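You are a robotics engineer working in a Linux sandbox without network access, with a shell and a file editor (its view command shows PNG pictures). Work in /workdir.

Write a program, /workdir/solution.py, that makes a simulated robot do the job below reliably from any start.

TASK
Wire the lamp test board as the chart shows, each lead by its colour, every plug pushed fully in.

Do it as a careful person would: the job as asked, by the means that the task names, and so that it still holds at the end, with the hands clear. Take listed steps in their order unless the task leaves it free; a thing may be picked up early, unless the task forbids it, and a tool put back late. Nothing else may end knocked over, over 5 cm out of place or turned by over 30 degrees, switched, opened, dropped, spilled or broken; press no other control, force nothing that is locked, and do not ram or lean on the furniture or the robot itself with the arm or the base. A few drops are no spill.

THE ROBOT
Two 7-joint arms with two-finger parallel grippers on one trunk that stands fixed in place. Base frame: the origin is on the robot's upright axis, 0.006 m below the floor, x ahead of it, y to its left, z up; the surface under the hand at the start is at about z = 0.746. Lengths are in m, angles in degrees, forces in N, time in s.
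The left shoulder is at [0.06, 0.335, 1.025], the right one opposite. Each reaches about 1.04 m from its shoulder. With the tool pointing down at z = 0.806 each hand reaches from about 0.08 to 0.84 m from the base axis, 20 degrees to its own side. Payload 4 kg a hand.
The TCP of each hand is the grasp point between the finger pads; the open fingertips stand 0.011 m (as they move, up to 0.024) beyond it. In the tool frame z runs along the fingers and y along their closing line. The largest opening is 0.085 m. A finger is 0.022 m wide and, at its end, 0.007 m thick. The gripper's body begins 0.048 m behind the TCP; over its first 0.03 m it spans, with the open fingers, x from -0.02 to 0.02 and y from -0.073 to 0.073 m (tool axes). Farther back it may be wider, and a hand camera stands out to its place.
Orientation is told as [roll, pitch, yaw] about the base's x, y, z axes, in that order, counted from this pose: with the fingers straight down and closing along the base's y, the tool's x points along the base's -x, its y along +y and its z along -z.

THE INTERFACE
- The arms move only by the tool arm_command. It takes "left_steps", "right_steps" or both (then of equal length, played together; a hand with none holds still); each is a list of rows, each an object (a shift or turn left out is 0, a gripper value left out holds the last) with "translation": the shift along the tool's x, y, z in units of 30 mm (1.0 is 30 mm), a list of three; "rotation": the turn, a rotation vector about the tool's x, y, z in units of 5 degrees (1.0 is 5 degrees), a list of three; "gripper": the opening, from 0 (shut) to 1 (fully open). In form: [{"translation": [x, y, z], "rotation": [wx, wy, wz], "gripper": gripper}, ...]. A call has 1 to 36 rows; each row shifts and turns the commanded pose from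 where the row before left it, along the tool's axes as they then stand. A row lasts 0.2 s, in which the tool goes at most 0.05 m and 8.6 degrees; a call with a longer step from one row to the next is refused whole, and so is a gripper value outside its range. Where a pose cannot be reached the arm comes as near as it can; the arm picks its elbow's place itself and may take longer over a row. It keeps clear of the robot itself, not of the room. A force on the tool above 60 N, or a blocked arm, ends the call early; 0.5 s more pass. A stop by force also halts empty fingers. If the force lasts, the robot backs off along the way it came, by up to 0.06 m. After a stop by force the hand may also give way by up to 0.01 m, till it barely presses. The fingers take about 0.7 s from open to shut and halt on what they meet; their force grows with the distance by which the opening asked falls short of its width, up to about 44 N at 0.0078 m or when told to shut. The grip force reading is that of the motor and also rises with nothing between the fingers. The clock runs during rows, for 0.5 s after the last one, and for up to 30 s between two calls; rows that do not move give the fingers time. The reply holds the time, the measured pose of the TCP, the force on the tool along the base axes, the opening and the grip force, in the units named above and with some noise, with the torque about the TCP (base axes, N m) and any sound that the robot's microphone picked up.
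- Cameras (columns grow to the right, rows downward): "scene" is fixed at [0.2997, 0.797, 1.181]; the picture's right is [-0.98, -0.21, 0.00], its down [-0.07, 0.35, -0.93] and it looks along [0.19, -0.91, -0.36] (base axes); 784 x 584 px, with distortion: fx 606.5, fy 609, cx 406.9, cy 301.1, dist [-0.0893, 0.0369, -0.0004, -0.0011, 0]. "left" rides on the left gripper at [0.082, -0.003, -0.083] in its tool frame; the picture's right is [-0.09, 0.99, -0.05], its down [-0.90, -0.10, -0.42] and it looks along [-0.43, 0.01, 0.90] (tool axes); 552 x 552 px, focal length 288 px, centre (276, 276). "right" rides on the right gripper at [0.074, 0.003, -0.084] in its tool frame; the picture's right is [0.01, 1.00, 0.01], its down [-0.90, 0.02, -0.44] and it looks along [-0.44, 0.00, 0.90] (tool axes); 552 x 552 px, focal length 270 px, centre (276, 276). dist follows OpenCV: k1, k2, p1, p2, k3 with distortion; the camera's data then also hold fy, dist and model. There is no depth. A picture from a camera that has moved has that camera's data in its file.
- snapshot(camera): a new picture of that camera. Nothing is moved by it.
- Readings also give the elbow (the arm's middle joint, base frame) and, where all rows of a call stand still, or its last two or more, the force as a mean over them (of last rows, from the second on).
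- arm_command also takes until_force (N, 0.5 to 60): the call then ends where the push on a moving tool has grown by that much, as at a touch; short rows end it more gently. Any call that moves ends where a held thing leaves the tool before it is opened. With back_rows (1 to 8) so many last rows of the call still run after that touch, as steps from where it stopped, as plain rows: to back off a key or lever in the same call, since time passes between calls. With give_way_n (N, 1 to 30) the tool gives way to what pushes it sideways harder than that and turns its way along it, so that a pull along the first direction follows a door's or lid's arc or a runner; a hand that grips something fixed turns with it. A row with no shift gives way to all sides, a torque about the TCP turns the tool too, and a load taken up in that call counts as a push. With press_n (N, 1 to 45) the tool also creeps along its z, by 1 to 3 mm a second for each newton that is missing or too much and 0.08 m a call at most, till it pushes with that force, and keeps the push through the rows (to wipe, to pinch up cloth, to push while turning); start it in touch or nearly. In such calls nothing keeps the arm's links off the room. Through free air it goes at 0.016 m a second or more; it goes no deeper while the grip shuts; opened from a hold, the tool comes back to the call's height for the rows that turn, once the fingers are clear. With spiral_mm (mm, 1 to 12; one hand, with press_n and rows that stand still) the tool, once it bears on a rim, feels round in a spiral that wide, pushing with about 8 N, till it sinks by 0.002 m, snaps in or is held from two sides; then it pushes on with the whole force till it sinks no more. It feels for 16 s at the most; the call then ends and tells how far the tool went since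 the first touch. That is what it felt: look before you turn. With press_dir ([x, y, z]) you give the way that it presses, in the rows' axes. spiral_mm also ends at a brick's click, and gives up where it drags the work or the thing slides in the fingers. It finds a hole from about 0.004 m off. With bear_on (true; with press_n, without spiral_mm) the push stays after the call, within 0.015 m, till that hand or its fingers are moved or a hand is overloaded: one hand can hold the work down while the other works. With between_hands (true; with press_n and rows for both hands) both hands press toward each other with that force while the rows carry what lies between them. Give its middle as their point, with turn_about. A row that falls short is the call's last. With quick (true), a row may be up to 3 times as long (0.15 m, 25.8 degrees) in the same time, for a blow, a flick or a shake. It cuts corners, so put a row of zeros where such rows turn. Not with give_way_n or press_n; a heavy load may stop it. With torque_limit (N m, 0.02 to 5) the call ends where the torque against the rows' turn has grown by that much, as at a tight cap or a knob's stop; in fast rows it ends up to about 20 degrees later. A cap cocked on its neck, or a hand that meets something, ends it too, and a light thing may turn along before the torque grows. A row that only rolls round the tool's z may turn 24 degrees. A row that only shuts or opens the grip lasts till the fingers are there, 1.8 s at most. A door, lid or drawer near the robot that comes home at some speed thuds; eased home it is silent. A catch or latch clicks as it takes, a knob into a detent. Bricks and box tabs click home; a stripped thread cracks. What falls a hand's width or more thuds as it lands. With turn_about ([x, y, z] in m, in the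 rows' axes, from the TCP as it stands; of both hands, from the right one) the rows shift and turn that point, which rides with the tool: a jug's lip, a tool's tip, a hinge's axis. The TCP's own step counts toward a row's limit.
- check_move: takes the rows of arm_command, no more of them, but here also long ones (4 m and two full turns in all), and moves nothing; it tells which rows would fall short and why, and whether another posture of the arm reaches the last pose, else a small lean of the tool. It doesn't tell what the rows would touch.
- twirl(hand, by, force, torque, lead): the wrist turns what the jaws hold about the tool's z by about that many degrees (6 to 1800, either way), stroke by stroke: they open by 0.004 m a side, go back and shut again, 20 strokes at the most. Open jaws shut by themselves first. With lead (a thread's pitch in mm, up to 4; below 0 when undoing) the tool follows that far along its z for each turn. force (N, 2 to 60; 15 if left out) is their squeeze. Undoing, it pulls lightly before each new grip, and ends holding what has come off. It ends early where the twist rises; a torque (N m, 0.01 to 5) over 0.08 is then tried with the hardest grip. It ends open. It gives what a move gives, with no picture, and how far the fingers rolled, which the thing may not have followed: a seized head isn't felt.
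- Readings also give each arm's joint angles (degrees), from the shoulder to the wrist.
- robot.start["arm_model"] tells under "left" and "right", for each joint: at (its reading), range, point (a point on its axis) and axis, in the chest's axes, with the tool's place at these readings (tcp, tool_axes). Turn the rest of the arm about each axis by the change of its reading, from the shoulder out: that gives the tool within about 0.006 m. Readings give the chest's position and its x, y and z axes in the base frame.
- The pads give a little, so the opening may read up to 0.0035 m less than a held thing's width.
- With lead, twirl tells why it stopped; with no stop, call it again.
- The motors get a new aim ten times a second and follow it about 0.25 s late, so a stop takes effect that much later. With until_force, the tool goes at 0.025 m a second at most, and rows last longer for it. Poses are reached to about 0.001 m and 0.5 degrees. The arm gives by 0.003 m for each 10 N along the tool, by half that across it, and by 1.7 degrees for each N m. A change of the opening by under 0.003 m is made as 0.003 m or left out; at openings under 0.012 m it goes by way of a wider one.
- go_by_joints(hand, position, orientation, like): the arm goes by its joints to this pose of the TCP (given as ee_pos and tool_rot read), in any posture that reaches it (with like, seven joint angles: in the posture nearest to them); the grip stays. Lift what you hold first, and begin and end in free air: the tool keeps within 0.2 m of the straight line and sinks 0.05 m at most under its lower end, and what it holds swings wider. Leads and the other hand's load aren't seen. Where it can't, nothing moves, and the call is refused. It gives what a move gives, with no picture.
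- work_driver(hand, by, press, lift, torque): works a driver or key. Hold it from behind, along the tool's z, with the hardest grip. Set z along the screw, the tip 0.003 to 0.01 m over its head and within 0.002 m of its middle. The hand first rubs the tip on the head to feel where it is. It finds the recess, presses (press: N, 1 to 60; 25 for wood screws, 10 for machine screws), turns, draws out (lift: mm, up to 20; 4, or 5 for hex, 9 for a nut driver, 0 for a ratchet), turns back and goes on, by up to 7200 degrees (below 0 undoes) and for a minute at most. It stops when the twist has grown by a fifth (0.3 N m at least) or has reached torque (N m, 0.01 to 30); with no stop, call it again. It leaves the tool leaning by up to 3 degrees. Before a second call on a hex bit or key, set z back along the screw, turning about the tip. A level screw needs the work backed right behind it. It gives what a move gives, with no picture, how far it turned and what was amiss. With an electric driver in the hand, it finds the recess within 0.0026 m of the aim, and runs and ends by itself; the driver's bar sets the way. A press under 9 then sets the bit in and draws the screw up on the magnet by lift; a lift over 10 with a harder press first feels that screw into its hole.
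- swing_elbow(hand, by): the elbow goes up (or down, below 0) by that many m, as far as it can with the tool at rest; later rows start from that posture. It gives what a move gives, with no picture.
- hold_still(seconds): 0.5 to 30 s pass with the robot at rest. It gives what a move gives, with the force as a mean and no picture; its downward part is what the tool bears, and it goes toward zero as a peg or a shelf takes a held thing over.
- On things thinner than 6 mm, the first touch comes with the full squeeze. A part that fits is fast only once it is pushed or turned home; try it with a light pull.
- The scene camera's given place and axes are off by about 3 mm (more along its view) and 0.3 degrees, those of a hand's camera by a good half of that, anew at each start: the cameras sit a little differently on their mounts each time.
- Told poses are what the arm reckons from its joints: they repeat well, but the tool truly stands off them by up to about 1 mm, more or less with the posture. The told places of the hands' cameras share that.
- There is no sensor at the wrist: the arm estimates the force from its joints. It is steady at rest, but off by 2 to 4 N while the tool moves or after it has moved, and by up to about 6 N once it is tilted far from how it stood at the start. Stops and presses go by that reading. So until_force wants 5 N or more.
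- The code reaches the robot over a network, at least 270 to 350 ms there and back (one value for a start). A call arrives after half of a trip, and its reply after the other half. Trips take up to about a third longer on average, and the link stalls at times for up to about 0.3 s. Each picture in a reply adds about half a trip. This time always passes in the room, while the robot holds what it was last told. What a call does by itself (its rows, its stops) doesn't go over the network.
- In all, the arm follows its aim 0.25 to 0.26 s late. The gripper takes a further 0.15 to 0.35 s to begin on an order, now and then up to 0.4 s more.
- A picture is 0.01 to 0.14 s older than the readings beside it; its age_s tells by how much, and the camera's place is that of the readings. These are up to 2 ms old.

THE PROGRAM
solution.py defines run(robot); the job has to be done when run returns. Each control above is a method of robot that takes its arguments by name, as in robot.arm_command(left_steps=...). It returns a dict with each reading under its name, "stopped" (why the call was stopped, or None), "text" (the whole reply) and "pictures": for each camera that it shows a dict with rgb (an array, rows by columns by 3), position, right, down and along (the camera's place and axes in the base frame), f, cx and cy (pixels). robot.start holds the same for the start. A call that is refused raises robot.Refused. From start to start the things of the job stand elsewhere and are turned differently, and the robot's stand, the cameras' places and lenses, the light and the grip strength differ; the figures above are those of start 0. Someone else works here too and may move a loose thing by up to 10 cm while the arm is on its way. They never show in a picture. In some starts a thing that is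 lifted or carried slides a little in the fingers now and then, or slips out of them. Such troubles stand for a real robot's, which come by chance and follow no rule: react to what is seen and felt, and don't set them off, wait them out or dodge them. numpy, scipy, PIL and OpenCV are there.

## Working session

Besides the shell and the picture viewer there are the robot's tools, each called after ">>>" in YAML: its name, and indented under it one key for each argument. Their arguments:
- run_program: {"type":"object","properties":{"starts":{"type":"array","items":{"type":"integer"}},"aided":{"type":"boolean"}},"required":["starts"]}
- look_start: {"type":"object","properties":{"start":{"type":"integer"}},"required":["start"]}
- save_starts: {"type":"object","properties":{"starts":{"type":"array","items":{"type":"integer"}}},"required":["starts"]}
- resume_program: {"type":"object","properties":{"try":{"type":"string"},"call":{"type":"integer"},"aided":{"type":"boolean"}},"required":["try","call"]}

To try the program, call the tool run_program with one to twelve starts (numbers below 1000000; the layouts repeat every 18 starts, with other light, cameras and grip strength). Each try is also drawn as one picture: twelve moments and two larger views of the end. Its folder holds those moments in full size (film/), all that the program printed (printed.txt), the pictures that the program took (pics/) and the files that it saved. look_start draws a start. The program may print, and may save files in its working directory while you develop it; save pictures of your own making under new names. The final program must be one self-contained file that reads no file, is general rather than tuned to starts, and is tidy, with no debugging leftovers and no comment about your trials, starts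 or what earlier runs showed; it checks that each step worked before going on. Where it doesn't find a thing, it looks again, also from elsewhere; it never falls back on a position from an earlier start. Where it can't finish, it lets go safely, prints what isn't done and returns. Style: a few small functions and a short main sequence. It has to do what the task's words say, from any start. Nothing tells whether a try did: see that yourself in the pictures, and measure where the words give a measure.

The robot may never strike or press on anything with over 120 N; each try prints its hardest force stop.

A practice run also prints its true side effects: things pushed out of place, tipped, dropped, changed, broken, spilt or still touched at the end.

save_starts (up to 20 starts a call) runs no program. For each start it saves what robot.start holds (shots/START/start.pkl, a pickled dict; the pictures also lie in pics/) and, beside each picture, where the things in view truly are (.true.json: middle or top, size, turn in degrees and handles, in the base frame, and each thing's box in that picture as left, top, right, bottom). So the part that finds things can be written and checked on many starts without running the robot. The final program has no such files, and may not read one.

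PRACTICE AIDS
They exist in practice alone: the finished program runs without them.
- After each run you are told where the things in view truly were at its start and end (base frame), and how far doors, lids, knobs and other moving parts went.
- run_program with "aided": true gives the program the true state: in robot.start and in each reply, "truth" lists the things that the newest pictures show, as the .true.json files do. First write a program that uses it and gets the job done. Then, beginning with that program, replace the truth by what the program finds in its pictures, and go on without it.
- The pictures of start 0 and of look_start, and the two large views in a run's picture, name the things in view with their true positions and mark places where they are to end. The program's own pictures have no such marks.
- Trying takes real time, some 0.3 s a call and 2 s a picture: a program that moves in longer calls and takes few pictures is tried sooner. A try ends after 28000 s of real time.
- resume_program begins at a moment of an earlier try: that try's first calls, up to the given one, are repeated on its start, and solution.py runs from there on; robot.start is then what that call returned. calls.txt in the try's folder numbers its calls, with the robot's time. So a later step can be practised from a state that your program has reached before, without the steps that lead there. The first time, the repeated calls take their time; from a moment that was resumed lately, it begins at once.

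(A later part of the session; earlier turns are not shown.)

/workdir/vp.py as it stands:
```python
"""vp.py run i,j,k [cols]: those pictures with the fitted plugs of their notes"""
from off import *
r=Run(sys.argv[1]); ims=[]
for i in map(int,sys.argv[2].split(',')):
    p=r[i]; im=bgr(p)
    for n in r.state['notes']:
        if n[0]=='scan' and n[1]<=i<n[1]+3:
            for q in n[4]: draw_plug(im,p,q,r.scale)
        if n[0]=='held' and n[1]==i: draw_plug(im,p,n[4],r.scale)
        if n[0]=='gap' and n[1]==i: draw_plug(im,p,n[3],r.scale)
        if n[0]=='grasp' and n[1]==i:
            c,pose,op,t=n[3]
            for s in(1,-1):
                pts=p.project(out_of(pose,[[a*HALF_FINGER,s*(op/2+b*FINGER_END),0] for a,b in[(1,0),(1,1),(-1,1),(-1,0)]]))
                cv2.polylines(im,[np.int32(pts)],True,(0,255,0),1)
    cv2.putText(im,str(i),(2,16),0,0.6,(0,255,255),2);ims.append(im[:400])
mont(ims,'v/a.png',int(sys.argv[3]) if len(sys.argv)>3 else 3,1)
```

>>> run_program:
  starts: [72,73,75,77,78,79,81,83,84,86]

```text
start 72: the program ran to its end; ended at 1596 s after 720 calls; force stops 0; side effects: none; picture: runs/024_start72/film.png
truly, at the start (base frame, m): red lead middle [0.383, 0.303, 0.749]; red plug middle [0.479, 0.291, 0.752], turned -121.0 degrees; red plug middle [0.464, 0.247, 0.752], turned -99.0 degrees; green lead middle [0.406, 0.222, 0.752]; green plug middle [0.496, 0.163, 0.752], turned -135.0 degrees; green plug middle [0.438, 0.133, 0.752], turned -134.0 degrees; white lead middle [0.426, 0.131, 0.749]; white plug middle [0.514, 0.086, 0.752], turned -130.0 degrees; white plug middle [0.484, 0.051, 0.752], turned -130.0 degrees; yellow lead middle [0.375, -0.035, 0.75]; yellow plug middle [0.473, -0.006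, 0.752], turned -84.0 degrees; yellow plug middle [0.469, -0.048, 0.752], turned -83.0 degrees; purple lead middle [0.365, -0.087, 0.75]; purple plug middle [0.462, -0.1, 0.752], turned -112.0 degrees; purple plug middle [0.447, -0.144, 0.752], turned -111.0 degrees; orange lead middle [0.348, -0.197, 0.749]
truly, at the end (base frame, m): red lead middle [0.483, 0.053, 0.766]; red plug middle [0.576, 0.112, 0.783], turned -91.0 degrees; red plug middle [0.572, -0.011, 0.783], turned -92.0 degrees; green lead middle [0.484, 0.18, 0.765]; green plug middle [0.579, 0.195, 0.783], turned -92.0 degrees; green plug middle [0.577, 0.153, 0.783], turned -92.0 degrees; white lead middle [0.48, -0.027, 0.769]; white plug middle [0.573, 0.03, 0.783], turned -91.0 degrees; white plug middle [0.568, -0.094, 0.783], turned -92.0 degrees; yellow lead middle [0.483, 0.005, 0.769]; yellow plug middle [0.574, 0.071, 0.783], turned -91.0 degrees; yellow plug middle [0.571, -0.053, 0.783], turned -92.0 degrees; purple lead middle [0.473, -0.217, 0.768]; purple plug middle [0.566, -0.176, 0.783], turned -91.0 degrees; purple plug middle [0.565, -0.259, 0.783], turned -90.0 degrees; orange lead middle [0.469, -0.323, 0.765]
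the lead is caught
the fingers did not shut on the purple plug alone

start 73: the program ran to its end; ended at 1454 s after 636 calls; force stops 0; side effects: none; picture: runs/024_start73/film.png
truly, at the start (base frame, m): red lead middle [0.546, 0.194, 0.744]; red plug middle [0.664, 0.181, 0.747], turned -108.0 degrees; red plug middle [0.566, 0.089, 0.747], turned -131.0 degrees; green lead middle [0.504, 0.123, 0.747]; green plug middle [0.588, 0.048, 0.748], turned -124.0 degrees; green plug middle [0.482, 0.028, 0.747], turned -168.0 degrees; white lead middle [0.435, -0.011, 0.744]; white plug middle [0.518, -0.055, 0.747], turned -135.0 degrees; white plug middle [0.511, -0.071, 0.747], turned -114.0 degrees; yellow lead middle [0.45, -0.162, 0.744]; yellow plug middle [0.539, -0.113, 0.747], turned -77.0 degrees; yellow plug middle [0.55, -0.19, 0.747], turned -93.0 degrees; purple lead middle [0.406, -0.227, 0.744]; purple plug middle [0.498, -0.277, 0.747], turned -129.0 degrees; purple plug middle [0.475, -0.277, 0.747], turned -112.0 degrees; orange lead middle [0.368, -0.377, 0.744]
truly, at the end (base frame, m): red lead middle [0.554, -0.051, 0.763]; red plug middle [0.657, -0.028, 0.778], turned -110.0 degrees; red plug middle [0.617, -0.143, 0.779], turned -110.0 degrees; green lead middle [0.595, 0.067, 0.76]; green plug middle [0.686, 0.048, 0.778], turned -110.0 degrees; green plug middle [0.673, 0.009, 0.778], turned -110.0 degrees; white lead middle [0.525, -0.134, 0.765]; white plug middle [0.589, -0.219, 0.778], turned 74.0 degrees; white plug middle [0.631, -0.105, 0.778], turned 75.0 degrees; yellow lead middle [0.538, -0.093, 0.76]; yellow plug middle [0.644, -0.067, 0.778], turned -110.0 degrees; yellow plug middle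 [0.602, -0.181, 0.778], turned -110.0 degrees; purple lead middle [0.509, -0.362, 0.783]; purple plug middle [0.561, -0.296, 0.778], turned -109.0 degrees; purple plug middle [0.533, -0.372, 0.778], turned -109.0 degrees; orange lead middle [0.423, -0.396, 0.761]

start 75: the program ran to its end; ended at 1743 s after 741 calls; force stops 0; side effects: none; picture: runs/024_start75/film.png
truly, at the start (base frame, m): red lead middle [0.455, 0.453, 0.739]; red plug middle [0.548, 0.523, 0.742], turned -68.0 degrees; red plug middle [0.546, 0.386, 0.742], turned -99.0 degrees; green lead middle [0.428, 0.274, 0.739]; green plug middle [0.532, 0.273, 0.742], turned -100.0 degrees; green plug middle [0.508, 0.223, 0.742], turned -107.0 degrees; white lead middle [0.452, 0.332, 0.739]; white plug middle [0.541, 0.333, 0.742], turned -116.0 degrees; white plug middle [0.551, 0.3, 0.742], turned -96.0 degrees; yellow lead middle [0.477, 0.138, 0.739]; yellow plug middle [0.567, 0.18, 0.742], turned -87.0 degrees; yellow plug middle [0.578, 0.127, 0.742], turned -82.0 degrees; purple lead middle [0.468, 0.046, 0.739]; purple plug middle [0.565, 0.091, 0.742], turned -75.0 degrees; purple plug middle [0.555, 0.034, 0.742], turned -61.0 degrees; orange lead middle [0.445, -0.083, 0.739]
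truly, at the end (base frame, m): red lead middle [0.506, 0.288, 0.755]; red plug middle [0.589, 0.358, 0.773], turned -83.0 degrees; red plug middle [0.604, 0.235, 0.774], turned -84.0 degrees; green lead middle [0.491, 0.396, 0.758]; green plug middle [0.579, 0.44, 0.773], turned -85.0 degrees; green plug middle [0.584, 0.399, 0.774], turned -83.0 degrees; white lead middle [0.551, 0.21, 0.8]; white plug middle [0.598, 0.276, 0.774], turned -83.0 degrees; white plug middle [0.612, 0.152, 0.774], turned -83.0 degrees; yellow lead middle [0.567, 0.237, 0.809]; yellow plug middle [0.594, 0.317, 0.774], turned -83.0 degrees; yellow plug middle [0.608, 0.193, 0.774], turned -83.0 degrees; purple lead middle [0.535, 0.035, 0.757]; purple plug middle [0.623, 0.07, 0.773], turned -83.0 degrees; purple plug middle [0.631, -0.012, 0.773], turned -83.0 degrees; orange lead middle [0.547, -0.081, 0.756]
the fingers did not shut on the orange plug alone
the white plug has slid too far in the fingers
the pin did not find its socket

start 77: the program ran to its end; ended at 1586 s after 748 calls; force stops 0; side effects: none; picture: runs/024_start77/film.png
truly, at the start (base frame, m): red lead middle [0.504, 0.155, 0.737]; red plug middle [0.598, 0.168, 0.74], turned -93.0 degrees; red plug middle [0.599, 0.132, 0.74], turned -105.0 degrees; green lead middle [0.436, 0.065, 0.737]; green plug middle [0.519, 0.107, 0.74], turned -106.0 degrees; green plug middle [0.538, 0.035, 0.74], turned -92.0 degrees; white lead middle [0.385, -0.066, 0.737]; white plug middle [0.46, -0.019, 0.74], turned -63.0 degrees; white plug middle [0.49, -0.059, 0.74], turned -77.0 degrees; yellow lead middle [0.451, -0.154, 0.738]; yellow plug middle [0.526, -0.135, 0.74], turned -100.0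 degrees; yellow plug middle [0.542, -0.119, 0.741], turned -91.0 degrees; purple lead middle [0.363, -0.172, 0.737]; purple plug middle [0.425, -0.257, 0.74], turned -135.0 degrees; purple plug middle [0.372, -0.256, 0.74], turned -149.0 degrees; orange lead middle [0.363, -0.297, 0.737]
truly, at the end (base frame, m): red lead middle [0.52, 0.031, 0.752]; red plug middle [0.623, 0.065, 0.77], turned -105.0 degrees; red plug middle [0.592, -0.047, 0.77], turned -106.0 degrees; green lead middle [0.534, 0.119, 0.745]; green plug middle [0.643, 0.141, 0.77], turned -105.0 degrees; green plug middle [0.592, 0.029, 0.74], turned -123.0 degrees; white lead middle [0.502, -0.04, 0.752]; white plug middle [0.602, -0.01, 0.77], turned -105.0 degrees; white plug middle [0.573, -0.123, 0.77], turned -106.0 degrees; yellow lead middle [0.559, 0.004, 0.78]; yellow plug middle [0.613, 0.027, 0.769], turned -104.0 degrees; yellow plug middle [0.583, -0.085, 0.77], turned -106.0 degrees; purple lead middle [0.454, -0.209, 0.753]; purple plug middle [0.552, -0.199, 0.77], turned -105.0 degrees; purple plug middle [0.532, -0.274, 0.77], turned -105.0 degrees; orange lead middle [0.427, -0.309, 0.753]
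the fingers did not shut on the green plug alone
no green plug could be taken
no green plug could be taken
no green plug could be taken
no green plug could be taken
no green plug could be taken
no green plug could be taken
no green plug could be taken
no green plug could be taken
no green plug could be taken
no green plug could be taken
no green plug could be taken
no green plug could be taken
not done: the green plug is not fully in socket 2 from the left

start 78: the program ran to its end; ended at 1519 s after 679 calls; force stops 0; side effects: none; picture: runs/024_start78/film.png
truly, at the start (base frame, m): red lead middle [0.293, 0.31, 0.743]; red plug middle [0.363, 0.364, 0.747], turned -83.0 degrees; red plug middle [0.382, 0.354, 0.747], turned -49.0 degrees; green lead middle [0.408, 0.237, 0.748]; green plug middle [0.439, 0.346, 0.747], turned -45.0 degrees; green plug middle [0.524, 0.213, 0.747], turned -102.0 degrees; white lead middle [0.385, 0.178, 0.745]; white plug middle [0.466, 0.2, 0.747], turned -106.0 degrees; white plug middle [0.488, 0.174, 0.747], turned -82.0 degrees; yellow lead middle [0.445, 0.13, 0.745]; yellow plug middle [0.535, 0.086, 0.747], turned -130.0 degrees; yellow plug middle [0.513, 0.072, 0.747], turned -114.0 degrees; purple lead middle [0.42, -0.068, 0.743]; purple plug middle [0.502, -0.014, 0.747], turned -60.0 degrees; purple plug middle [0.506, -0.038, 0.747], turned -58.0 degrees; orange lead middle [0.34, -0.057, 0.743]
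truly, at the end (base frame, m): red lead middle [0.459, 0.181, 0.761]; red plug middle [0.544, 0.25, 0.776], turned -85.0 degrees; red plug middle [0.554, 0.132, 0.777], turned -85.0 degrees; green lead middle [0.449, 0.288, 0.76]; green plug middle [0.538, 0.329, 0.776], turned -85.0 degrees; green plug middle [0.54, 0.289, 0.776], turned -85.0 degrees; white lead middle [0.466, 0.104, 0.759]; white plug middle [0.55, 0.171, 0.776], turned -85.0 degrees; white plug middle [0.561, 0.054, 0.777], turned -85.0 degrees; yellow lead middle [0.463, 0.141, 0.762]; yellow plug middle [0.548, 0.211, 0.777], turned -85.0 degrees; yellow plug middle [0.558, 0.093, 0.777], turned -85.0 degrees; purple lead middle [0.479, -0.07, 0.759]; purple plug middle [0.568, -0.025, 0.776], turned -85.0 degrees; purple plug middle [0.574, -0.104, 0.776], turned -85.0 degrees; orange lead middle [0.486, -0.169, 0.759]

start 79: the program ran to its end; ended at 1526 s after 676 calls; force stops 0; side effects: none; picture: runs/024_start79/film.png
truly, at the start (base frame, m): red lead middle [0.457, 0.274, 0.75]; red plug middle [0.51, 0.377, 0.75], turned -40.0 degrees; red plug middle [0.546, 0.291, 0.751], turned -55.0 degrees; green lead middle [0.443, 0.237, 0.747]; green plug middle [0.536, 0.22, 0.751], turned -130.0 degrees; green plug middle [0.511, 0.154, 0.75], turned -126.0 degrees; white lead middle [0.436, 0.077, 0.747]; white plug middle [0.523, 0.111, 0.75], turned -90.0 degrees; white plug middle [0.54, 0.058, 0.75], turned -90.0 degrees; yellow lead middle [0.395, -0.046, 0.747]; yellow plug middle [0.47, -0.004, 0.75], turned -82.0 degrees; yellow plug middle [0.505, -0.054, 0.75], turned -88.0 degrees; purple lead middle [0.363, -0.072, 0.749]; purple plug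 middle [0.431, -0.096, 0.754], turned -141.0 degrees; purple plug middle [0.462, -0.115, 0.75], turned -99.0 degrees; orange lead middle [0.342, -0.192, 0.747]
truly, at the end (base frame, m): red lead middle [0.515, 0.063, 0.769]; red plug middle [0.605, 0.108, 0.781], turned -93.0 degrees; red plug middle [0.599, -0.011, 0.781], turned -94.0 degrees; green lead middle [0.519, 0.147, 0.763]; green plug middle [0.608, 0.188, 0.781], turned -93.0 degrees; green plug middle [0.607, 0.148, 0.781], turned -92.0 degrees; white lead middle [0.514, -0.048, 0.783]; white plug middle [0.601, 0.028, 0.781], turned -92.0 degrees; white plug middle [0.595, -0.092, 0.781], turned -93.0 degrees; yellow lead middle [0.532, 0.008, 0.812]; yellow plug middle [0.603, 0.068, 0.781], turned -93.0 degrees; yellow plug middle [0.596, -0.052, 0.781], turned -93.0 degrees; purple lead middle [0.514, -0.19, 0.763]; purple plug middle [0.587, -0.251, 0.781], turned -94.0 degrees; purple plug middle [0.591, -0.172, 0.781], turned -93.0 degrees; orange lead middle [0.492, -0.298, 0.763]

start 81: the program ran to its end; ended at 1707 s after 761 calls; force stops 0; side effects: none; picture: runs/024_start81/film.png
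truly, at the start (base frame, m): red lead middle [0.422, 0.329, 0.744]; red plug middle [0.5, 0.369, 0.747], turned -104.0 degrees; red plug middle [0.528, 0.307, 0.747], turned -95.0 degrees; green lead middle [0.435, 0.255, 0.744]; green plug middle [0.535, 0.24, 0.747], turned -108.0 degrees; green plug middle [0.518, 0.218, 0.747], turned -103.0 degrees; white lead middle [0.413, 0.172, 0.744]; white plug middle [0.516, 0.152, 0.747], turned -110.0 degrees; white plug middle [0.489, 0.129, 0.747], turned -99.0 degrees; yellow lead middle [0.436, 0.098, 0.744]; yellow plug middle [0.535, 0.077, 0.747], turned -131.0 degrees; yellow plug middle [0.505, 0.042, 0.747], turned -131.0 degrees; purple lead middle [0.351, 0.03, 0.744]; purple plug middle [0.445, 0.002, 0.747], turned -119.0 degrees; purple plug middle [0.424, -0.036, 0.747], turned -122.0 degrees; orange lead middle [0.399, -0.066, 0.744]
truly, at the end (base frame, m): red lead middle [0.507, 0.176, 0.759]; red plug middle [0.603, 0.23, 0.777], turned -95.0 degrees; red plug middle [0.591, 0.111, 0.777], turned -96.0 degrees; green lead middle [0.516, 0.297, 0.76]; green plug middle [0.611, 0.309, 0.777], turned -96.0 degrees; green plug middle [0.606, 0.27, 0.777], turned -95.0 degrees; white lead middle [0.5, 0.1, 0.76]; white plug middle [0.596, 0.151, 0.777], turned -95.0 degrees; white plug middle [0.584, 0.032, 0.777], turned -96.0 degrees; yellow lead middle [0.534, 0.14, 0.82]; yellow plug middle [0.6, 0.19, 0.778], turned -96.0 degrees; yellow plug middle [0.588, 0.072, 0.778], turned -97.0 degrees; purple lead middle [0.481, -0.078, 0.76]; purple plug middle [0.577, -0.048, 0.777], turned -95.0 degrees; purple plug middle [0.569, -0.127, 0.777], turned -96.0 degrees; orange lead middle [0.471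, -0.177, 0.76]
the lead is caught
the lead is caught

start 83: the program ran to its end; ended at 1912 s after 896 calls; force stops 0; side effects: none; picture: runs/024_start83/film.png
truly, at the start (base frame, m): red lead middle [0.448, 0.348, 0.745]; red plug middle [0.535, 0.317, 0.748], turned -131.0 degrees; red plug middle [0.517, 0.274, 0.748], turned -147.0 degrees; green lead middle [0.441, 0.231, 0.746]; green plug middle [0.521, 0.204, 0.748], turned -122.0 degrees; green plug middle [0.536, 0.208, 0.749], turned -124.0 degrees; white lead middle [0.499, 0.058, 0.746]; white plug middle [0.567, 0.108, 0.748], turned -44.0 degrees; white plug middle [0.599, 0.069, 0.748], turned -50.0 degrees; yellow lead middle [0.41, -0.038, 0.746]; yellow plug middle [0.503, -0.056, 0.749], turned -105.0 degrees; yellow plug middle [0.502, -0.033, 0.748], turned -80.0 degrees; purple lead middle [0.509, 0.008, 0.745]; purple plug middle [0.6, -0.029, 0.748], turned -125.0 degrees; purple plug middle [0.574, -0.066, 0.748], turned -126.0 degrees; orange lead middle [0.455, -0.173, 0.745]
truly, at the end (base frame, m): red lead middle [0.573, 0.269, 0.758]; red plug middle [0.671, 0.198, 0.778], turned -106.0 degrees; red plug middle [0.478, 0.204, 0.751], turned 131.0 degrees; green lead middle [0.557, 0.373, 0.747]; green plug middle [0.6, 0.442, 0.748], turned -62.0 degrees; green plug middle [0.583, 0.46, 0.748], turned -26.0 degrees; white lead middle [0.555, 0.103, 0.761]; white plug middle [0.648, 0.121, 0.778], turned -105.0 degrees; white plug middle [0.616, 0.005, 0.778], turned -106.0 degrees; yellow lead middle [0.418, -0.106, 0.748]; yellow plug middle [0.501, -0.145, 0.749], turned -134.0 degrees; yellow plug middle [0.507, -0.126, 0.748],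 turned -98.0 degrees; purple lead middle [0.497, -0.092, 0.76]; purple plug middle [0.595, -0.072, 0.778], turned -105.0 degrees; purple plug middle [0.575, -0.15, 0.778], turned -105.0 degrees; orange lead middle [0.469, -0.184, 0.761]
the fingers came down on something
the fingers did not shut on the yellow plug alone
the green plug did not stay in
no red plug could be taken
no red plug could be taken
no red plug could be taken
no red plug could be taken
no green plug could be taken
no green plug could be taken
the fingers missed the cord
the fingers did not shut on the blue plug alone
no blue plug could be taken
the blue plug is not in its socket
not done: the green plug is not fully in socket 1 from the left
not done: the green plug is not fully in socket 2 from the left
not done: the yellow plug is not fully in socket 4 from the left
not done: the red plug is not fully in socket 6 from the left
not done: the yellow plug is not fully in socket 7 from the left
not done: the blue plug is not fully in socket 9 from the left

start 84: the program ran to its end; ended at 1915 s after 866 calls; force stops 0; side effects: none; picture: runs/024_start84/film.png
truly, at the start (base frame, m): red lead middle [0.553, 0.341, 0.742]; red plug middle [0.622, 0.264, 0.746], turned -116.0 degrees; red plug middle [0.601, 0.285, 0.743], turned -112.0 degrees; green lead middle [0.519, 0.14, 0.74]; green plug middle [0.581, 0.22, 0.743], turned -54.0 degrees; green plug middle [0.614, 0.171, 0.743], turned -53.0 degrees; white lead middle [0.529, 0.036, 0.741]; white plug middle [0.605, 0.094, 0.743], turned -68.0 degrees; white plug middle [0.629, 0.055, 0.743], turned -69.0 degrees; yellow lead middle [0.539, -0.001, 0.741]; yellow plug middle [0.632, -0.042, 0.743],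 turned -124.0 degrees; yellow plug middle [0.614, -0.051, 0.743], turned -108.0 degrees; purple lead middle [0.446, -0.138, 0.741]; purple plug middle [0.535, -0.08, 0.743], turned -79.0 degrees; purple plug middle [0.542, -0.147, 0.743], turned -75.0 degrees; orange lead middle [0.52, -0.152, 0.74]
truly, at the end (base frame, m): red lead middle [0.611, 0.123, 0.768]; red plug middle [0.683, 0.053, 0.774], turned -96.0 degrees; red plug middle [0.693, 0.176, 0.774], turned -94.0 degrees; green lead middle [0.603, 0.251, 0.777]; green plug middle [0.7, 0.258, 0.774], turned -95.0 degrees; green plug middle [0.696, 0.217, 0.774], turned -95.0 degrees; white lead middle [0.592, 0.039, 0.755]; white plug middle [0.687, 0.094, 0.774], turned -94.0 degrees; white plug middle [0.676, -0.029, 0.774], turned -95.0 degrees; yellow lead middle [0.619, 0.061, 0.812]; yellow plug middle [0.689, 0.135, 0.775], turned -94.0 degrees; yellow plug middle [0.679, 0.012, 0.774], turned -95.0 degrees; purple lead middle [0.574, -0.157, 0.756]; purple plug middle [0.669, -0.111, 0.774], turned -94.0 degrees; purple plug middle [0.663, -0.193, 0.774], turned -94.0 degrees; orange lead middle [0.569, -0.232, 0.755]
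the fingers did not shut on the red plug alone
the fingers did not shut on the red plug alone
the fingers missed the cord
the fingers missed the cord
the lead is caught
the lead is caught

start 86: the program ran to its end; ended at 1610 s after 724 calls; force stops 0; side effects: none; picture: runs/024_start86/film.png
truly, at the start (base frame, m): red lead middle [0.419, 0.5, 0.734]; red plug middle [0.521, 0.526, 0.738], turned -90.0 degrees; red plug middle [0.505, 0.462, 0.738], turned -80.0 degrees; green lead middle [0.458, 0.392, 0.734]; green plug middle [0.537, 0.44, 0.738], turned -71.0 degrees; green plug middle [0.553, 0.41, 0.738], turned -91.0 degrees; white lead middle [0.461, 0.27, 0.734]; white plug middle [0.531, 0.322, 0.738], turned -66.0 degrees; white plug middle [0.551, 0.315, 0.738], turned -47.0 degrees; yellow lead middle [0.42, 0.139, 0.734]; yellow plug middle [0.524, 0.179, 0.738], turned -75.0 degrees; yellow plug middle [0.491, 0.156, 0.738], turned -52.0 degrees; purple lead middle [0.526, 0.092, 0.737]; purple plug middle [0.613, 0.061, 0.738], turned -144.0 degrees; purple plug middle [0.595, 0.041, 0.738], turned -78.0 degrees; orange lead middle [0.412, 0.046, 0.734]
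truly, at the end (base frame, m): red lead middle [0.511, 0.293, 0.75]; red plug middle [0.591, 0.361, 0.768], turned -81.0 degrees; red plug middle [0.609, 0.244, 0.768], turned -81.0 degrees; green lead middle [0.493, 0.396, 0.75]; green plug middle [0.579, 0.44, 0.768], turned -81.0 degrees; green plug middle [0.585, 0.401, 0.768], turned -81.0 degrees; white lead middle [0.523, 0.216, 0.75]; white plug middle [0.603, 0.283, 0.767], turned -81.0 degrees; white plug middle [0.621, 0.166, 0.768], turned -82.0 degrees; yellow lead middle [0.529, 0.252, 0.757]; yellow plug middle [0.616, 0.206, 0.768], turned -82.0 degrees; yellow plug middle [0.597, 0.322, 0.768], turned -80.0 degrees; purple lead middle [0.549, 0.055, 0.752]; purple plug middle [0.633, 0.088, 0.767], turned -82.0 degrees; purple plug middle [0.646, 0.01, 0.768], turned -81.0 degrees; orange lead middle [0.563, -0.063, 0.75]
the fingers missed the cord
the fingers missed the cord
the fingers missed the cord
the fingers missed the cord
the fingers missed the cord
```

```bash
cd /workdir && cp -r src src_024; for s in 72 73 75 77 78 79 81 83 84 86; do echo "== $s: HOME $(grep -c '  HOME' runs/024_start$s/log.txt) NOT $(grep -c 'NOT HOME' runs/024_start$s/log.txt) felt $(grep -c 'felt' runs/024_start$s/log.txt) aside $(grep -c ' aside' runs/024_start$s/log.txt) thud $(grep -c thud runs/024_start$s/log.txt) variant $(grep -c variant runs/024_start$s/log.txt)"; grep "GAPS" runs/024_start$s/log.txt | tail -1; done
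```

```text
== 72: HOME 14 NOT 0 felt 1 aside 3 thud 0 variant 0
[p154]   GAPS {0: -0.7, 1: -0.5, 2: -0.9, 3: -0.0, 4: 0.1, 5: -0.6, 6: 0.3, 7: 0.3, 8: -0.7, 9: 0.2, 10: -0.0, 11: -0.8, 12: -0.7, 13: 0.5}
== 73: HOME 14 NOT 0 felt 1 aside 1 thud 0 variant 0
[p133]   GAPS {0: -0.0, 1: -1.2, 2: 0.6, 3: 0.1, 4: 0.0, 5: -0.9, 6: 0.1, 7: 0.0, 8: 0.3, 9: -0.2, 10: -0.6, 11: -0.7, 12: 2.0, 13: -0.7}
== 75: HOME 14 NOT 0 felt 2 aside 0 thud 0 variant 0
[p146]   GAPS {0: 0.2, 1: 0.3, 2: -0.4, 3: 0.7, 4: -0.1, 5: -1.4, 6: 1.0, 7: -0.0, 8: 0.3, 9: -0.6, 10: -1.1, 11: -0.3, 12: -1.4, 13: -0.8}
== 77: HOME 13 NOT 0 felt 1 aside 1 thud 0 variant 0
== 78: HOME 14 NOT 0 felt 2 aside 0 thud 0 variant 0
[p148]   GAPS {0: 0.0, 1: 1.1, 2: -0.4, 3: -0.4, 4: 1.2, 5: -0.6, 6: -2.1, 7: -0.1, 8: 0.4, 9: 0.2, 10: 0.3, 11: 0.5, 12: 0.4, 13: 1.0}
== 79: HOME 14 NOT 0 felt 2 aside 2 thud 0 variant 0
[p137]   GAPS {0: 0.9, 1: -0.3, 2: -0.3, 3: 0.1, 4: 0.0, 5: 0.1, 6: 0.7, 7: 0.4, 8: 0.7, 9: 0.4, 10: 0.1, 11: -0.1, 12: 0.7, 13: 0.5}
== 81: HOME 14 NOT 0 felt 1 aside 4 thud 0 variant 0
[p161]   GAPS {0: -0.8, 1: 0.5, 2: -0.3, 3: -0.8, 4: -0.4, 5: 0.6, 6: 0.2, 7: 0.7, 8: 0.7, 9: 0.7, 10: 1.4, 11: 0.9, 12: 0.3, 13: -0.5}
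== 83: HOME 8 NOT 2 felt 1 aside 19 thud 0 variant 0
[p227]   GAPS {8: 17.3}
== 84: HOME 14 NOT 0 felt 3 aside 4 thud 0 variant 0
[p181]   GAPS {0: -0.1, 1: 0.6, 2: -0.1, 3: 0.4, 4: 0.6, 5: -0.7, 6: -0.4, 7: -0.5, 8: -0.3, 9: 0.3, 10: 0.7, 11: -0.5, 12: 0.5, 13: -0.2}
== 86: HOME 14 NOT 0 felt 0 aside 2 thud 0 variant 0
[p162]   GAPS {0: -0.0, 1: -0.0, 2: -0.3, 3: 0.9, 4: 0.6, 5: -0.2, 6: 0.4, 7: 0.6, 8: 0.1, 9: 0.7, 10: 0.3, 11: 0.1, 12: 1.5, 13: 0.8}
```

```bash
cd /workdir && grep -v "   cmd\|   press\|  front\|   park" runs/024_start77/log.txt | grep -n "TROUBLE" | head -3; grep -v "   cmd\|   press\|  front\|   park" runs/024_start77/log.txt | grep -B22 -A22 -m1 "TROUBLE" | cut -c1-150
```

```text
253:[p123] TROUBLE the fingers did not shut on the green plug alone
263:[p129] TROUBLE no green plug could be taken
273:[p135] TROUBLE no green plug could be taken
[p109]   HOME [-11.   2.   0.] 1.7
[p113]   board 12 of 28 [-0.5  0.1 -0. ] max 0.7 res [-0.7 -0.  -0.5  0.4  0.1  1.2  0.4 -0.8  0.2  0.8  0.1 -1.6]
[p113] lead green
[p113]   plug 0.83 [-124.2  188.3    6.     0.4    0.     0. ]
[p113]   plug 0.78 [-96.3 120.3   6.   12.7   0.    0. ]
[p113] LEAD green
[p116]   plug 0.9 [-124.2  188.3    5.     0.1   -0.2    4.6]
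[p116]   plug 0.86 [-96.1 120.5   5.1  13.3  -0.    0. ]
[p116]   grasp 0.0 [-128.2  188.3    3.8] yaw 0 open 24.1
[p117]   last look 0.92 1.1 0.75 [-0.4  0.1 -0. ]
[p117] TAKEN green left socket 0 side -1
[p118]   held 0.82 [-46.5 273.9  95.9   0.    0.1   0. ] d [-0.1  0.1 -0.1  0.  -0.   0. ]
[p118]   unmoved 0.0 [-0.   0.1 -0.1]
[p118]   board 4 of 6 [-1.2  0.2 -0.3] max 0.4 res [-0.2  0.1  0.2 -0.1]
[p118]   HOME [-6.  1. -1.] 1.4
[p119]   board 6 of 6 [ 0.6 -0.7  0.1] max 0.7 res [ 1.2 -0.6 -0.2 -0.5 -0.2  0.8]
[p119] lead green
[p119]   plug 0.78 [ -0.9 254.9   6.    1.2   0.    0. ]
[p119]   plug 0.66 [-41.6 140.6   6.  -21.4   0.    0. ]
[p122]   plug 0.78 [-41.3 140.6   5.1 -20.3  -0.5   0. ]
[p122]   grasp 3.22 [-51.4 145.1   5.5] yaw -20 open 17.9
[p123]   last look 0.8 0.71 0.46 [ 0.5 -0.3  0. ]
[p123] TROUBLE the fingers did not shut on the green plug alone
[p124]   board 5 of 6 [-0.4  0.4  0.1] max 0.8 res [ 0.9 -0.8  0.  -0.6  0.4]
[p124] lead green
[p124]   plug 0.8 [ -0.7 254.3   6.   -0.2   0.    0. ]
[p125]   board 3 of 7 [-0.6 -0.4 -0.4] max 0.9 res [-0.2  0.3 -0.1]
[p125] lead green
[p125]   plug 0.68 [  1.6 243.3   6.   -2.    0.    0. ]
[p126]   board 8 of 10 [1.3 0.2 0.5] max 1.8 res [ 0.6 -0.8 -0.6  0.6  0.7  0.1 -0.3 -0.3]
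[p126] lead green
[p126]   plug 0.77 [  2.6 264.6   6.   -0.8   0.    0. ]
[p129] TROUBLE no green plug could be taken
[p130]   board 4 of 5 [-0.7 -0.  -0.3] max 0.5 res [-0.1  0.   0.2 -0. ]
[p130] lead green
[p130]   plug 0.79 [ -1.3 254.6   6.    0.2   0.    0. ]
[p131]   board 3 of 6 [-0.7 -0.2 -0.2] max 0.2 res [-0.2  0.3 -0.1]
[p131] lead green
[p131]   plug 0.72 [  1.7 243.    6.   -1.8   0.    0. ]
[p132]   board 7 of 10 [1.5 0.3 0.5] max 2.0 res [-0.3 -0.1  0.3  0.6 -0.1 -0.2 -0.3]
[p132] lead green
[p132]   plug 0.77 [  1.8 264.9   6.    1.3   0.    0. ]
[p135] TROUBLE no green plug could be taken
[p136]   board 4 of 5 [-1.2 -0.1 -0.5] max 0.8 res [-0.   0.2 -0.3  0.2]
[p136] lead green
```

```bash
cd /workdir && python3 vp.py 024_start77 114,118,120,122,123,125 3;  grep "p123\]" runs/024_start77/log.txt | cut -c1-170 | head -6
```

```text
[p123]   last look 0.8 0.71 0.46 [ 0.5 -0.3  0. ]
[p123]    cmd 1365.3 l 5 {'until_force': 15} [-56.  147.   17.4] [ -0.1 -25.7 -35.6] F [0. 2. 4.] w 0.0181 q [ -2  54 -45 106  90  28 112] 
[p123]    cmd 1367.2 l 5 {'until_force': 8} [-51.1 144.5   9. ] [ -0.1 -25.9 -35.6] F [-2.  1.  8.] w 0.0185 q [ -1  56 -44 106  92  28 111] 
[p123]    cmd 1369.2 l 1  [-51.5 145.    9.5] [  0.3 -25.8 -35.8] F [-2.  2.  9.] w 0.0 q [ -1  55 -44 106  92  28 111] 
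[p123] TROUBLE the fingers did not shut on the green plug alone
[p123]    cmd 1371.0 l 1  [-51.2 145.   10.5] [  0.3 -25.8 -35.9] F [-1.  2.  4.] w 0.0221 q [ -1  55 -44 106  92  28 112] 
```

View /workdir/v/a.png

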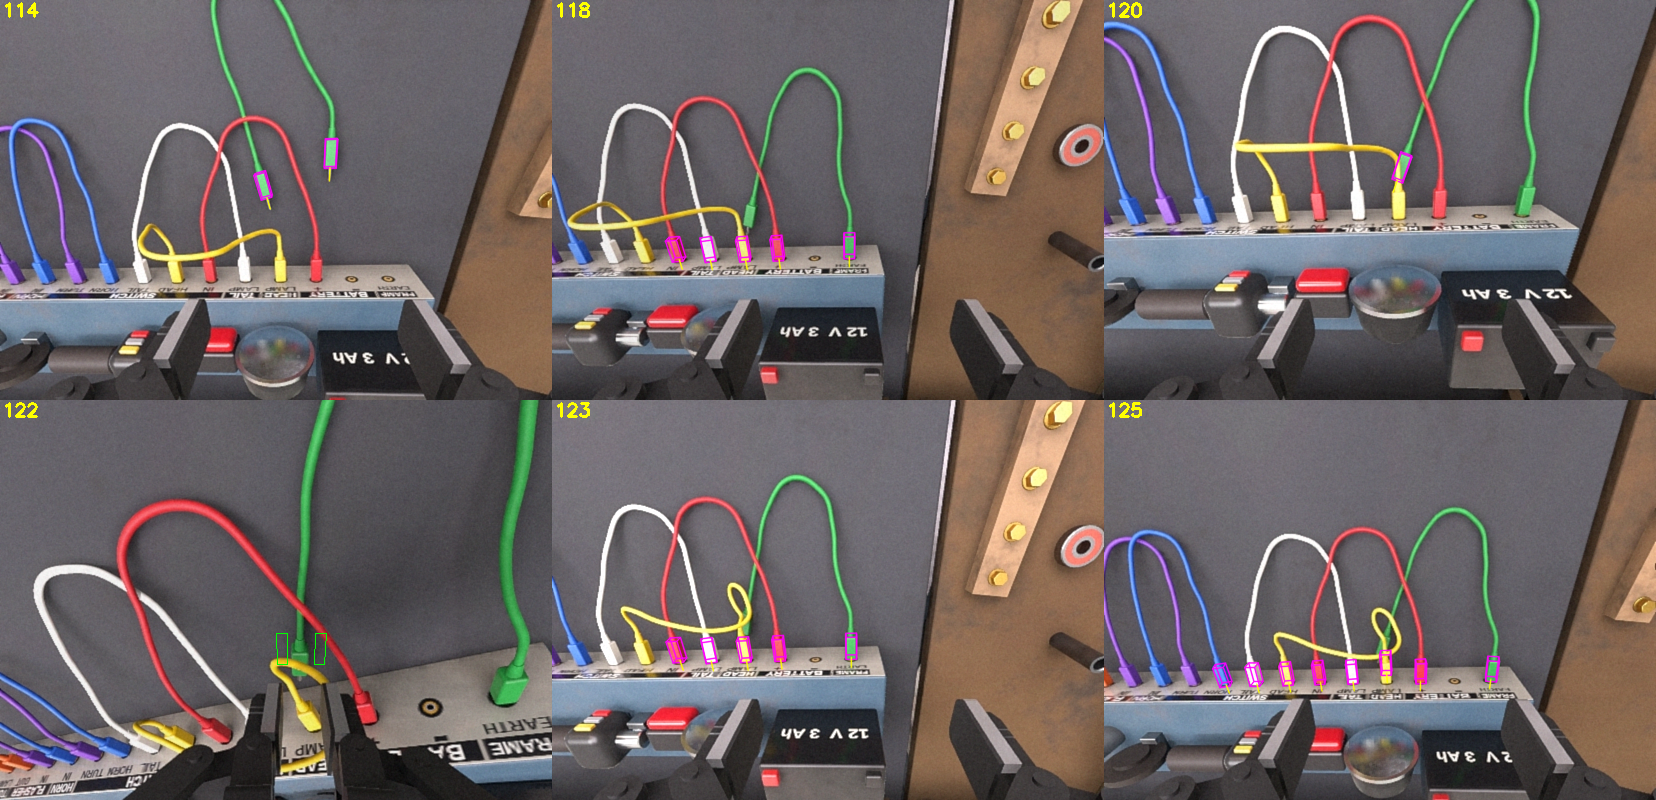

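```bash
cd /workdir && grep "TROUBLE\|HOME\|LEAD\|TAKEN\|GAPS\|felt\| aside\|variant\|thud" runs/024_start83/log.txt | cut -c1-120; grep "p117\]\|p118\]" runs/024_start77/log.txt | grep cmd | cut -c1-130 | head -12
```

```text
[p19] LEAD orange
[p23] TAKEN orange right socket 12 side -1
[p24]   HOME [-13.  -1.   2.] 1.5
[p29] TAKEN orange right socket 13 side -1
[p30]   HOME [-12.  -1.   1.] 0.5
[p34] LEAD white
[p38] TAKEN white left socket 4 side -1
[p39]   HOME [-14.   0.   2.] 1.7
[p44] TAKEN white left socket 7 side -1
[p45]   HOME [-13.   2.   2.] 1.3
[p49] LEAD yellow
[p53]   aside [-190.  -88.    0.] [-160. -138.    0.]
[p57]   aside [-143. -138.    1.] [-174. -108.    1.]
[p61]   aside [-207. -127.    0.] [-207. -177.    0.]
[p65] TROUBLE the fingers came down on something
[p69] LEAD yellow
[p73]   aside [-207. -172.   -0.] [-207. -122.   -0.]
[p77]   aside [-208. -121.    0.] [-208. -181.    0.]
[p81] TROUBLE the fingers did not shut on the yellow plug alone
[p85] LEAD green
[p89] TAKEN green left socket 1 side 1
[p90]   felt -5.9 [3.8 0. ] False : it sank and bears again, or is held from
[p90]   NOT HOME [-2. -0.  2.] -6.2
[p93]   GAPS {}
[p93] TROUBLE the green plug did not stay in
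[p97] LEAD red
[p101] TAKEN red left socket 2 side -1
[p102]   HOME [-16.  -0.   2.] 0.3
[p106] TROUBLE no red plug could be taken
[p110] TROUBLE no red plug could be taken
[p114] TROUBLE no red plug could be taken
[p118] TROUBLE no red plug could be taken
[p122] LEAD green
[p126]   aside [-62. 227.   0.] [-122.  237.    0.]
[p130]   aside [-119.  240.    0.] [-119.  300.    0.]
[p134]   aside [-119.  297.    0.] [-119.  267.    0.]
[p138]   aside [-118.  267.   -0.] [-118.  297.   -0.]
[p138] TROUBLE no green plug could be taken
[p142] LEAD green
[p146]   aside [-117.  297.    0.] [-176.  307.    0.]
[p150]   aside [-179.  304.   -0.] [-179.  364.   -0.]
[p154]   aside [-177.  354.   -0.] [-147.  364.   -0.]
[p158]   aside [-143.  360.   -0.] [-143.  400.   -0.]
[p158] TROUBLE no green plug could be taken
[p162] LEAD purple
[p166] TAKEN purple right socket 11 side 1
[p167]   HOME [-15.  -2.   1.] 1.4
[p172] TAKEN purple right socket 9 side -1
[p173]   HOME [-15.  -4.   3.] 1.9
[p177] LEAD blue
[p181] TAKEN blue right socket 10 side 1
[p182]   HOME [-17.  -2.   2.] -0.6
[p188] TROUBLE the fingers missed the cord
[p193]   aside [-151. -117.    2.] [-181.  -77.    2.]
[p197]   aside [-153. -119.    1.] [-183.  -79.    1.]
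[p201] TROUBLE the fingers did not shut on the blue plug alone
[p206]   aside [ -76. -113.    1.] [-136.  -63.    1.]
[p210]   aside [-142. -125.    1.] [-172.  -75.    1.]
[p214]   aside [-171. -140.    3.] [-201.  -80.    3.]
[p218]   aside [ -77. -137.   25.] [-137.  -77.   25.]
[p218] TROUBLE no blue plug could be taken
[p223] TAKEN blue right socket 8 side -1
[p224]   NOT HOME [-19.  -2.   6.] -4.6
[p227]   GAPS {8: 17.3}
[p227] TROUBLE the blue plug is not in its socket
[p117]    cmd 1275.0 l 5 {'until_force': 15} [-131.3  188.1   14.6] [  0.1 -15.8 -15.1] F [-0. -0.  2.] w 0.0239 q [ -4  53 -51 11
[p117]    cmd 1276.6 l 4 {'until_force': 8} [-128.2  187.7    3.4] [  0.1 -15.8 -15.1] F [-0.  1.  2.] w 0.0239 q [ -3  54 -50 111
[p117]    cmd 1278.4 l 1  [-128.1  187.9    3.7] [  0.1 -15.9 -15.1] F [-1.  1.  2.] w 0.0111 q [ -3  54 -50 111  82  42  97] 
[p117]    cmd 1282.9 l 5 {'until_force': 12} [-128.7  188.    74. ] [  0.1 -15.8 -15.1] F [1. 1. 0.] w 0.0111 q [ -8  48 -58 109  
[p117]    cmd 1295.1 l 15 {'until_force': 12} [-129.2  186.8  359.9] [  0.1 -15.9 -15.1] F [0. 2. 0.] w 0.0111 q [-16  31 -78  78 
[p117]    cmd 1301.5 l 27  [-111.2  244.2  199.9] [  0.3 -16.2 -15.2] F [-0.  1.  1.] w 0.0111 q [-22  41 -72  98  54  61 130] 
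[p117]    cmd 1305.2 l 11  [-50.3 273.7  94.7] [ -0.1 -16.3 -15.1] F [-1.  0.  2.] w 0.0111 q [-18  53 -62  95  66  53 129] 
[p118]    cmd 1309.8 l 5 {'until_force': 12} [-35.  253.   34.4] [ -0.1 -16.2 -15.5] F [-1.  1.  1.] w 0.0111 q [-13  59 -57  94  
[p118]    cmd 1313.7 r 14  [-20.5 144.8 198.1] [ 45.    0.  -40.4] F [ 2.  1. -0.] w 0.0 q [-17  60 -81 103  96  41  40] 
[p118]    cmd 1316.5 r 9  [  4.  195.5  87.6] [ 45.2   0.  -40.3] F [ 2.  2. -1.] w 0.0 q [ -8  73 -72  96 114  38  32] 
[p118]    cmd 1317.9 r 3  [  3.7 195.8  77.5] [ 45.3  -0.1 -40.3] F [3. 0. 1.] w 0.0 q [ -8  75 -72  97 116  39  32] 
[p118]    cmd 1319.3 r 3  [  3.6 195.8  77.6] [ 45.9  -0.3 -40.3] F [ 0. -5. 18.] w 0.0 q [ -8  75 -72  97 118  39  30] 
```

```bash
cd /workdir && python3 vp.py 024_start83 50,52,54,56,58,62 3; grep -v "   cmd\|   press\|  front\|   park" runs/024_start83/log.txt | awk -F'[]p]' '$2>=49 && $2<=81' | cut -c1-110 | grep -v "board\|lead "
```

```text
[p49]   plug 1.22 [-179.1  236.3    6.   -47.     0.     0. ]
[p49]   plug 1.16 [-168.4  281.4    6.   -31.7    0.     0. ]
[p49]   plug 1.12 [-144.   -71.1    6.    21.     0.     0. ]
[p49]   plug 0.99 [-138.1  -92.1    6.    -6.4    0.     0. ]
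[p49]   plug 0.57 [-193.   -86.7    6.  -165.9    0.     0. ]
[p49]   plug 0.95 [-149.8  173.3    6.   -24.     0.     0. ]
[p49]   plug 0.94 [-163.7  166.4    6.   -22.4    0.     0. ]
[p49]   plug 0.99 [ -81.7 -410.7    6.     0.7    0.     0. ]
[p49]   plug 0.98 [ -64.3 -433.8    6.    10.7    0.     0. ]
[p49]   plug 0.52 [-120.1 -407.1    6.     4.6    0.     0. ]
[p49]   plug 0.99 [-67.4 -90.3   6.  -26.1   0.    0. ]
[p49]   plug 0.96 [-46.9 -48.9   6.  -25.5   0.    0. ]
[p49] LEAD yellow
[p52]   plug 1.24 [-144.   -71.6    5.5   19.9    1.1    3.7]
[p52]   plug 1.19 [-138.7  -92.6    6.6   -6.    -3.2    5.6]
[p52]   plug 0.53 [-192.5  -86.3    5.6 -165.7    1.2   -8. ]
[p52]   grasp 4.9 [-139.9  -94.2    5.9] yaw -6 open 21.1
[p52]   grasp 1.05 [-189.8  -88.    -0.1] yaw 16 open 18.6
[p53]   aside [-190.  -88.    0.] [-160. -138.    0.]
[p56]   plug 1.06 [-111.9 -128.3    6.1   13.7   -0.3    0.2]
[p56]   plug 0.87 [-109.  -147.4    6.6  -12.8   -4.     1.9]
[p56]   grasp 4.92 [-122.6 -130.9    5.6] yaw -8 open 33.5
[p56]   grasp 0.9 [-144.1 -137.4   -0.1] yaw 18 open 18.6
[p57]   aside [-143. -138.    1.] [-174. -108.    1.]
[p60]   plug 1.06 [-138.  -116.8    6.7  -16.8   -3.9   -4.7]
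[p60]   plug 1.03 [-140.4  -95.7    5.7   25.    -2.3   -3.1]
[p60]   plug 0.56 [-161.3 -106.6   10.2    1.     4.7    1. ]
[p60]   grasp 12.76 [-142.3  -94.1    6.1] yaw 25 open 19.7
[p60]   grasp 1.55 [-207.  -127.2   -0.1] yaw 27 open 18.6
[p61]   aside [-207. -127.    0.] [-207. -177.    0.]
[p64]   plug 0.99 [-139.6 -147.7    5.6   22.7   -0.3   -0.2]
[p64]   plug 0.55 [-148.1 -160.3    8.9  135.2   10.3  -19.7]
[p64]   grasp 2.6 [-140.5 -148.1    2.5] yaw 45 open 33.5
[p65]   last look 0.99 1.15 0.85 [0.7 0.6 0. ]
[p65] TROUBLE the fingers came down on something
[p69]   plug 1.23 [-179.4  236.5    6.   -47.1    0.     0. ]
[p69]   plug 1.18 [-168.5  281.9    6.   -31.8    0.     0. ]
[p69]   plug 0.95 [-138.8 -145.6    6.    22.     0.     0. ]
[p69]   plug 0.94 [-134.3 -169.7    6.   -22.6    0.     0. ]
[p69]   plug 0.55 [-169.3 -155.     6.    29.     0.     0. ]
[p69]   plug 0.98 [-150.1  173.4    6.   -24.     0.     0. ]
[p69]   plug 0.94 [-164.   166.5    6.   -22.7    0.     0. ]
[p69]   plug 0.99 [ -64.4 -433.6    6.    10.8    0.     0. ]
[p69]   plug 0.98 [ -81.9 -410.6    6.     0.4    0.     0. ]
[p69]   plug 1.04 [-67.4 -89.7   6.  -27.7   0.    0. ]
[p69]   plug 0.98 [-47.1 -48.7   6.  -25.6   0.    0. ]
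[p69] LEAD yellow
[p72]   plug 1.15 [-135.6 -169.3    6.7  -24.1   -6.1   -5.9]
[p72]   plug 1.09 [-138.7 -145.7    5.3   22.3   -1.     4.7]
[p72]   plug 0.58 [-161.6 -155.6    7.5   -4.     1.5    1.5]
[p72]   grasp 4.22 [-137.3 -169.6    1.3] yaw -46 open 32.4
[p72]   grasp 1.59 [-207.4 -172.4   -0.1] yaw 20 open 18.6
[p73]   aside [-207. -172.   -0.] [-207. -122.   -0.]
[p76]   plug 1.12 [-134.9 -130.2    6.7  -34.9   -4.8   -2.6]
[p76]   plug 1.0 [-136.1 -106.6    5.8   11.5    0.4   -1.1]
[p76]   grasp 6.82 [-137.5 -104.6    6.6] yaw 11 open 19.3
[p76]   grasp 1.56 [-208.4 -120.6   -0.1] yaw 13 open 18.6
[p77]   aside [-208. -121.    0.] [-208. -181.    0.]
[p80]   plug 1.01 [-141.  -152.6    7.1   18.9   -4.3   -0.2]
[p80]   plug 0.62 [-160.2 -158.    14.9   -8.8    5.2   -5.3]
[p80]   grasp 1.72 [-164.1 -157.4    8.5] yaw -9 open 24.5
[p81]   last look 0.64 0.53 0.41 [-1.3  0.6  0.2]
[p81] TROUBLE the fingers did not shut on the yellow plug alone
```

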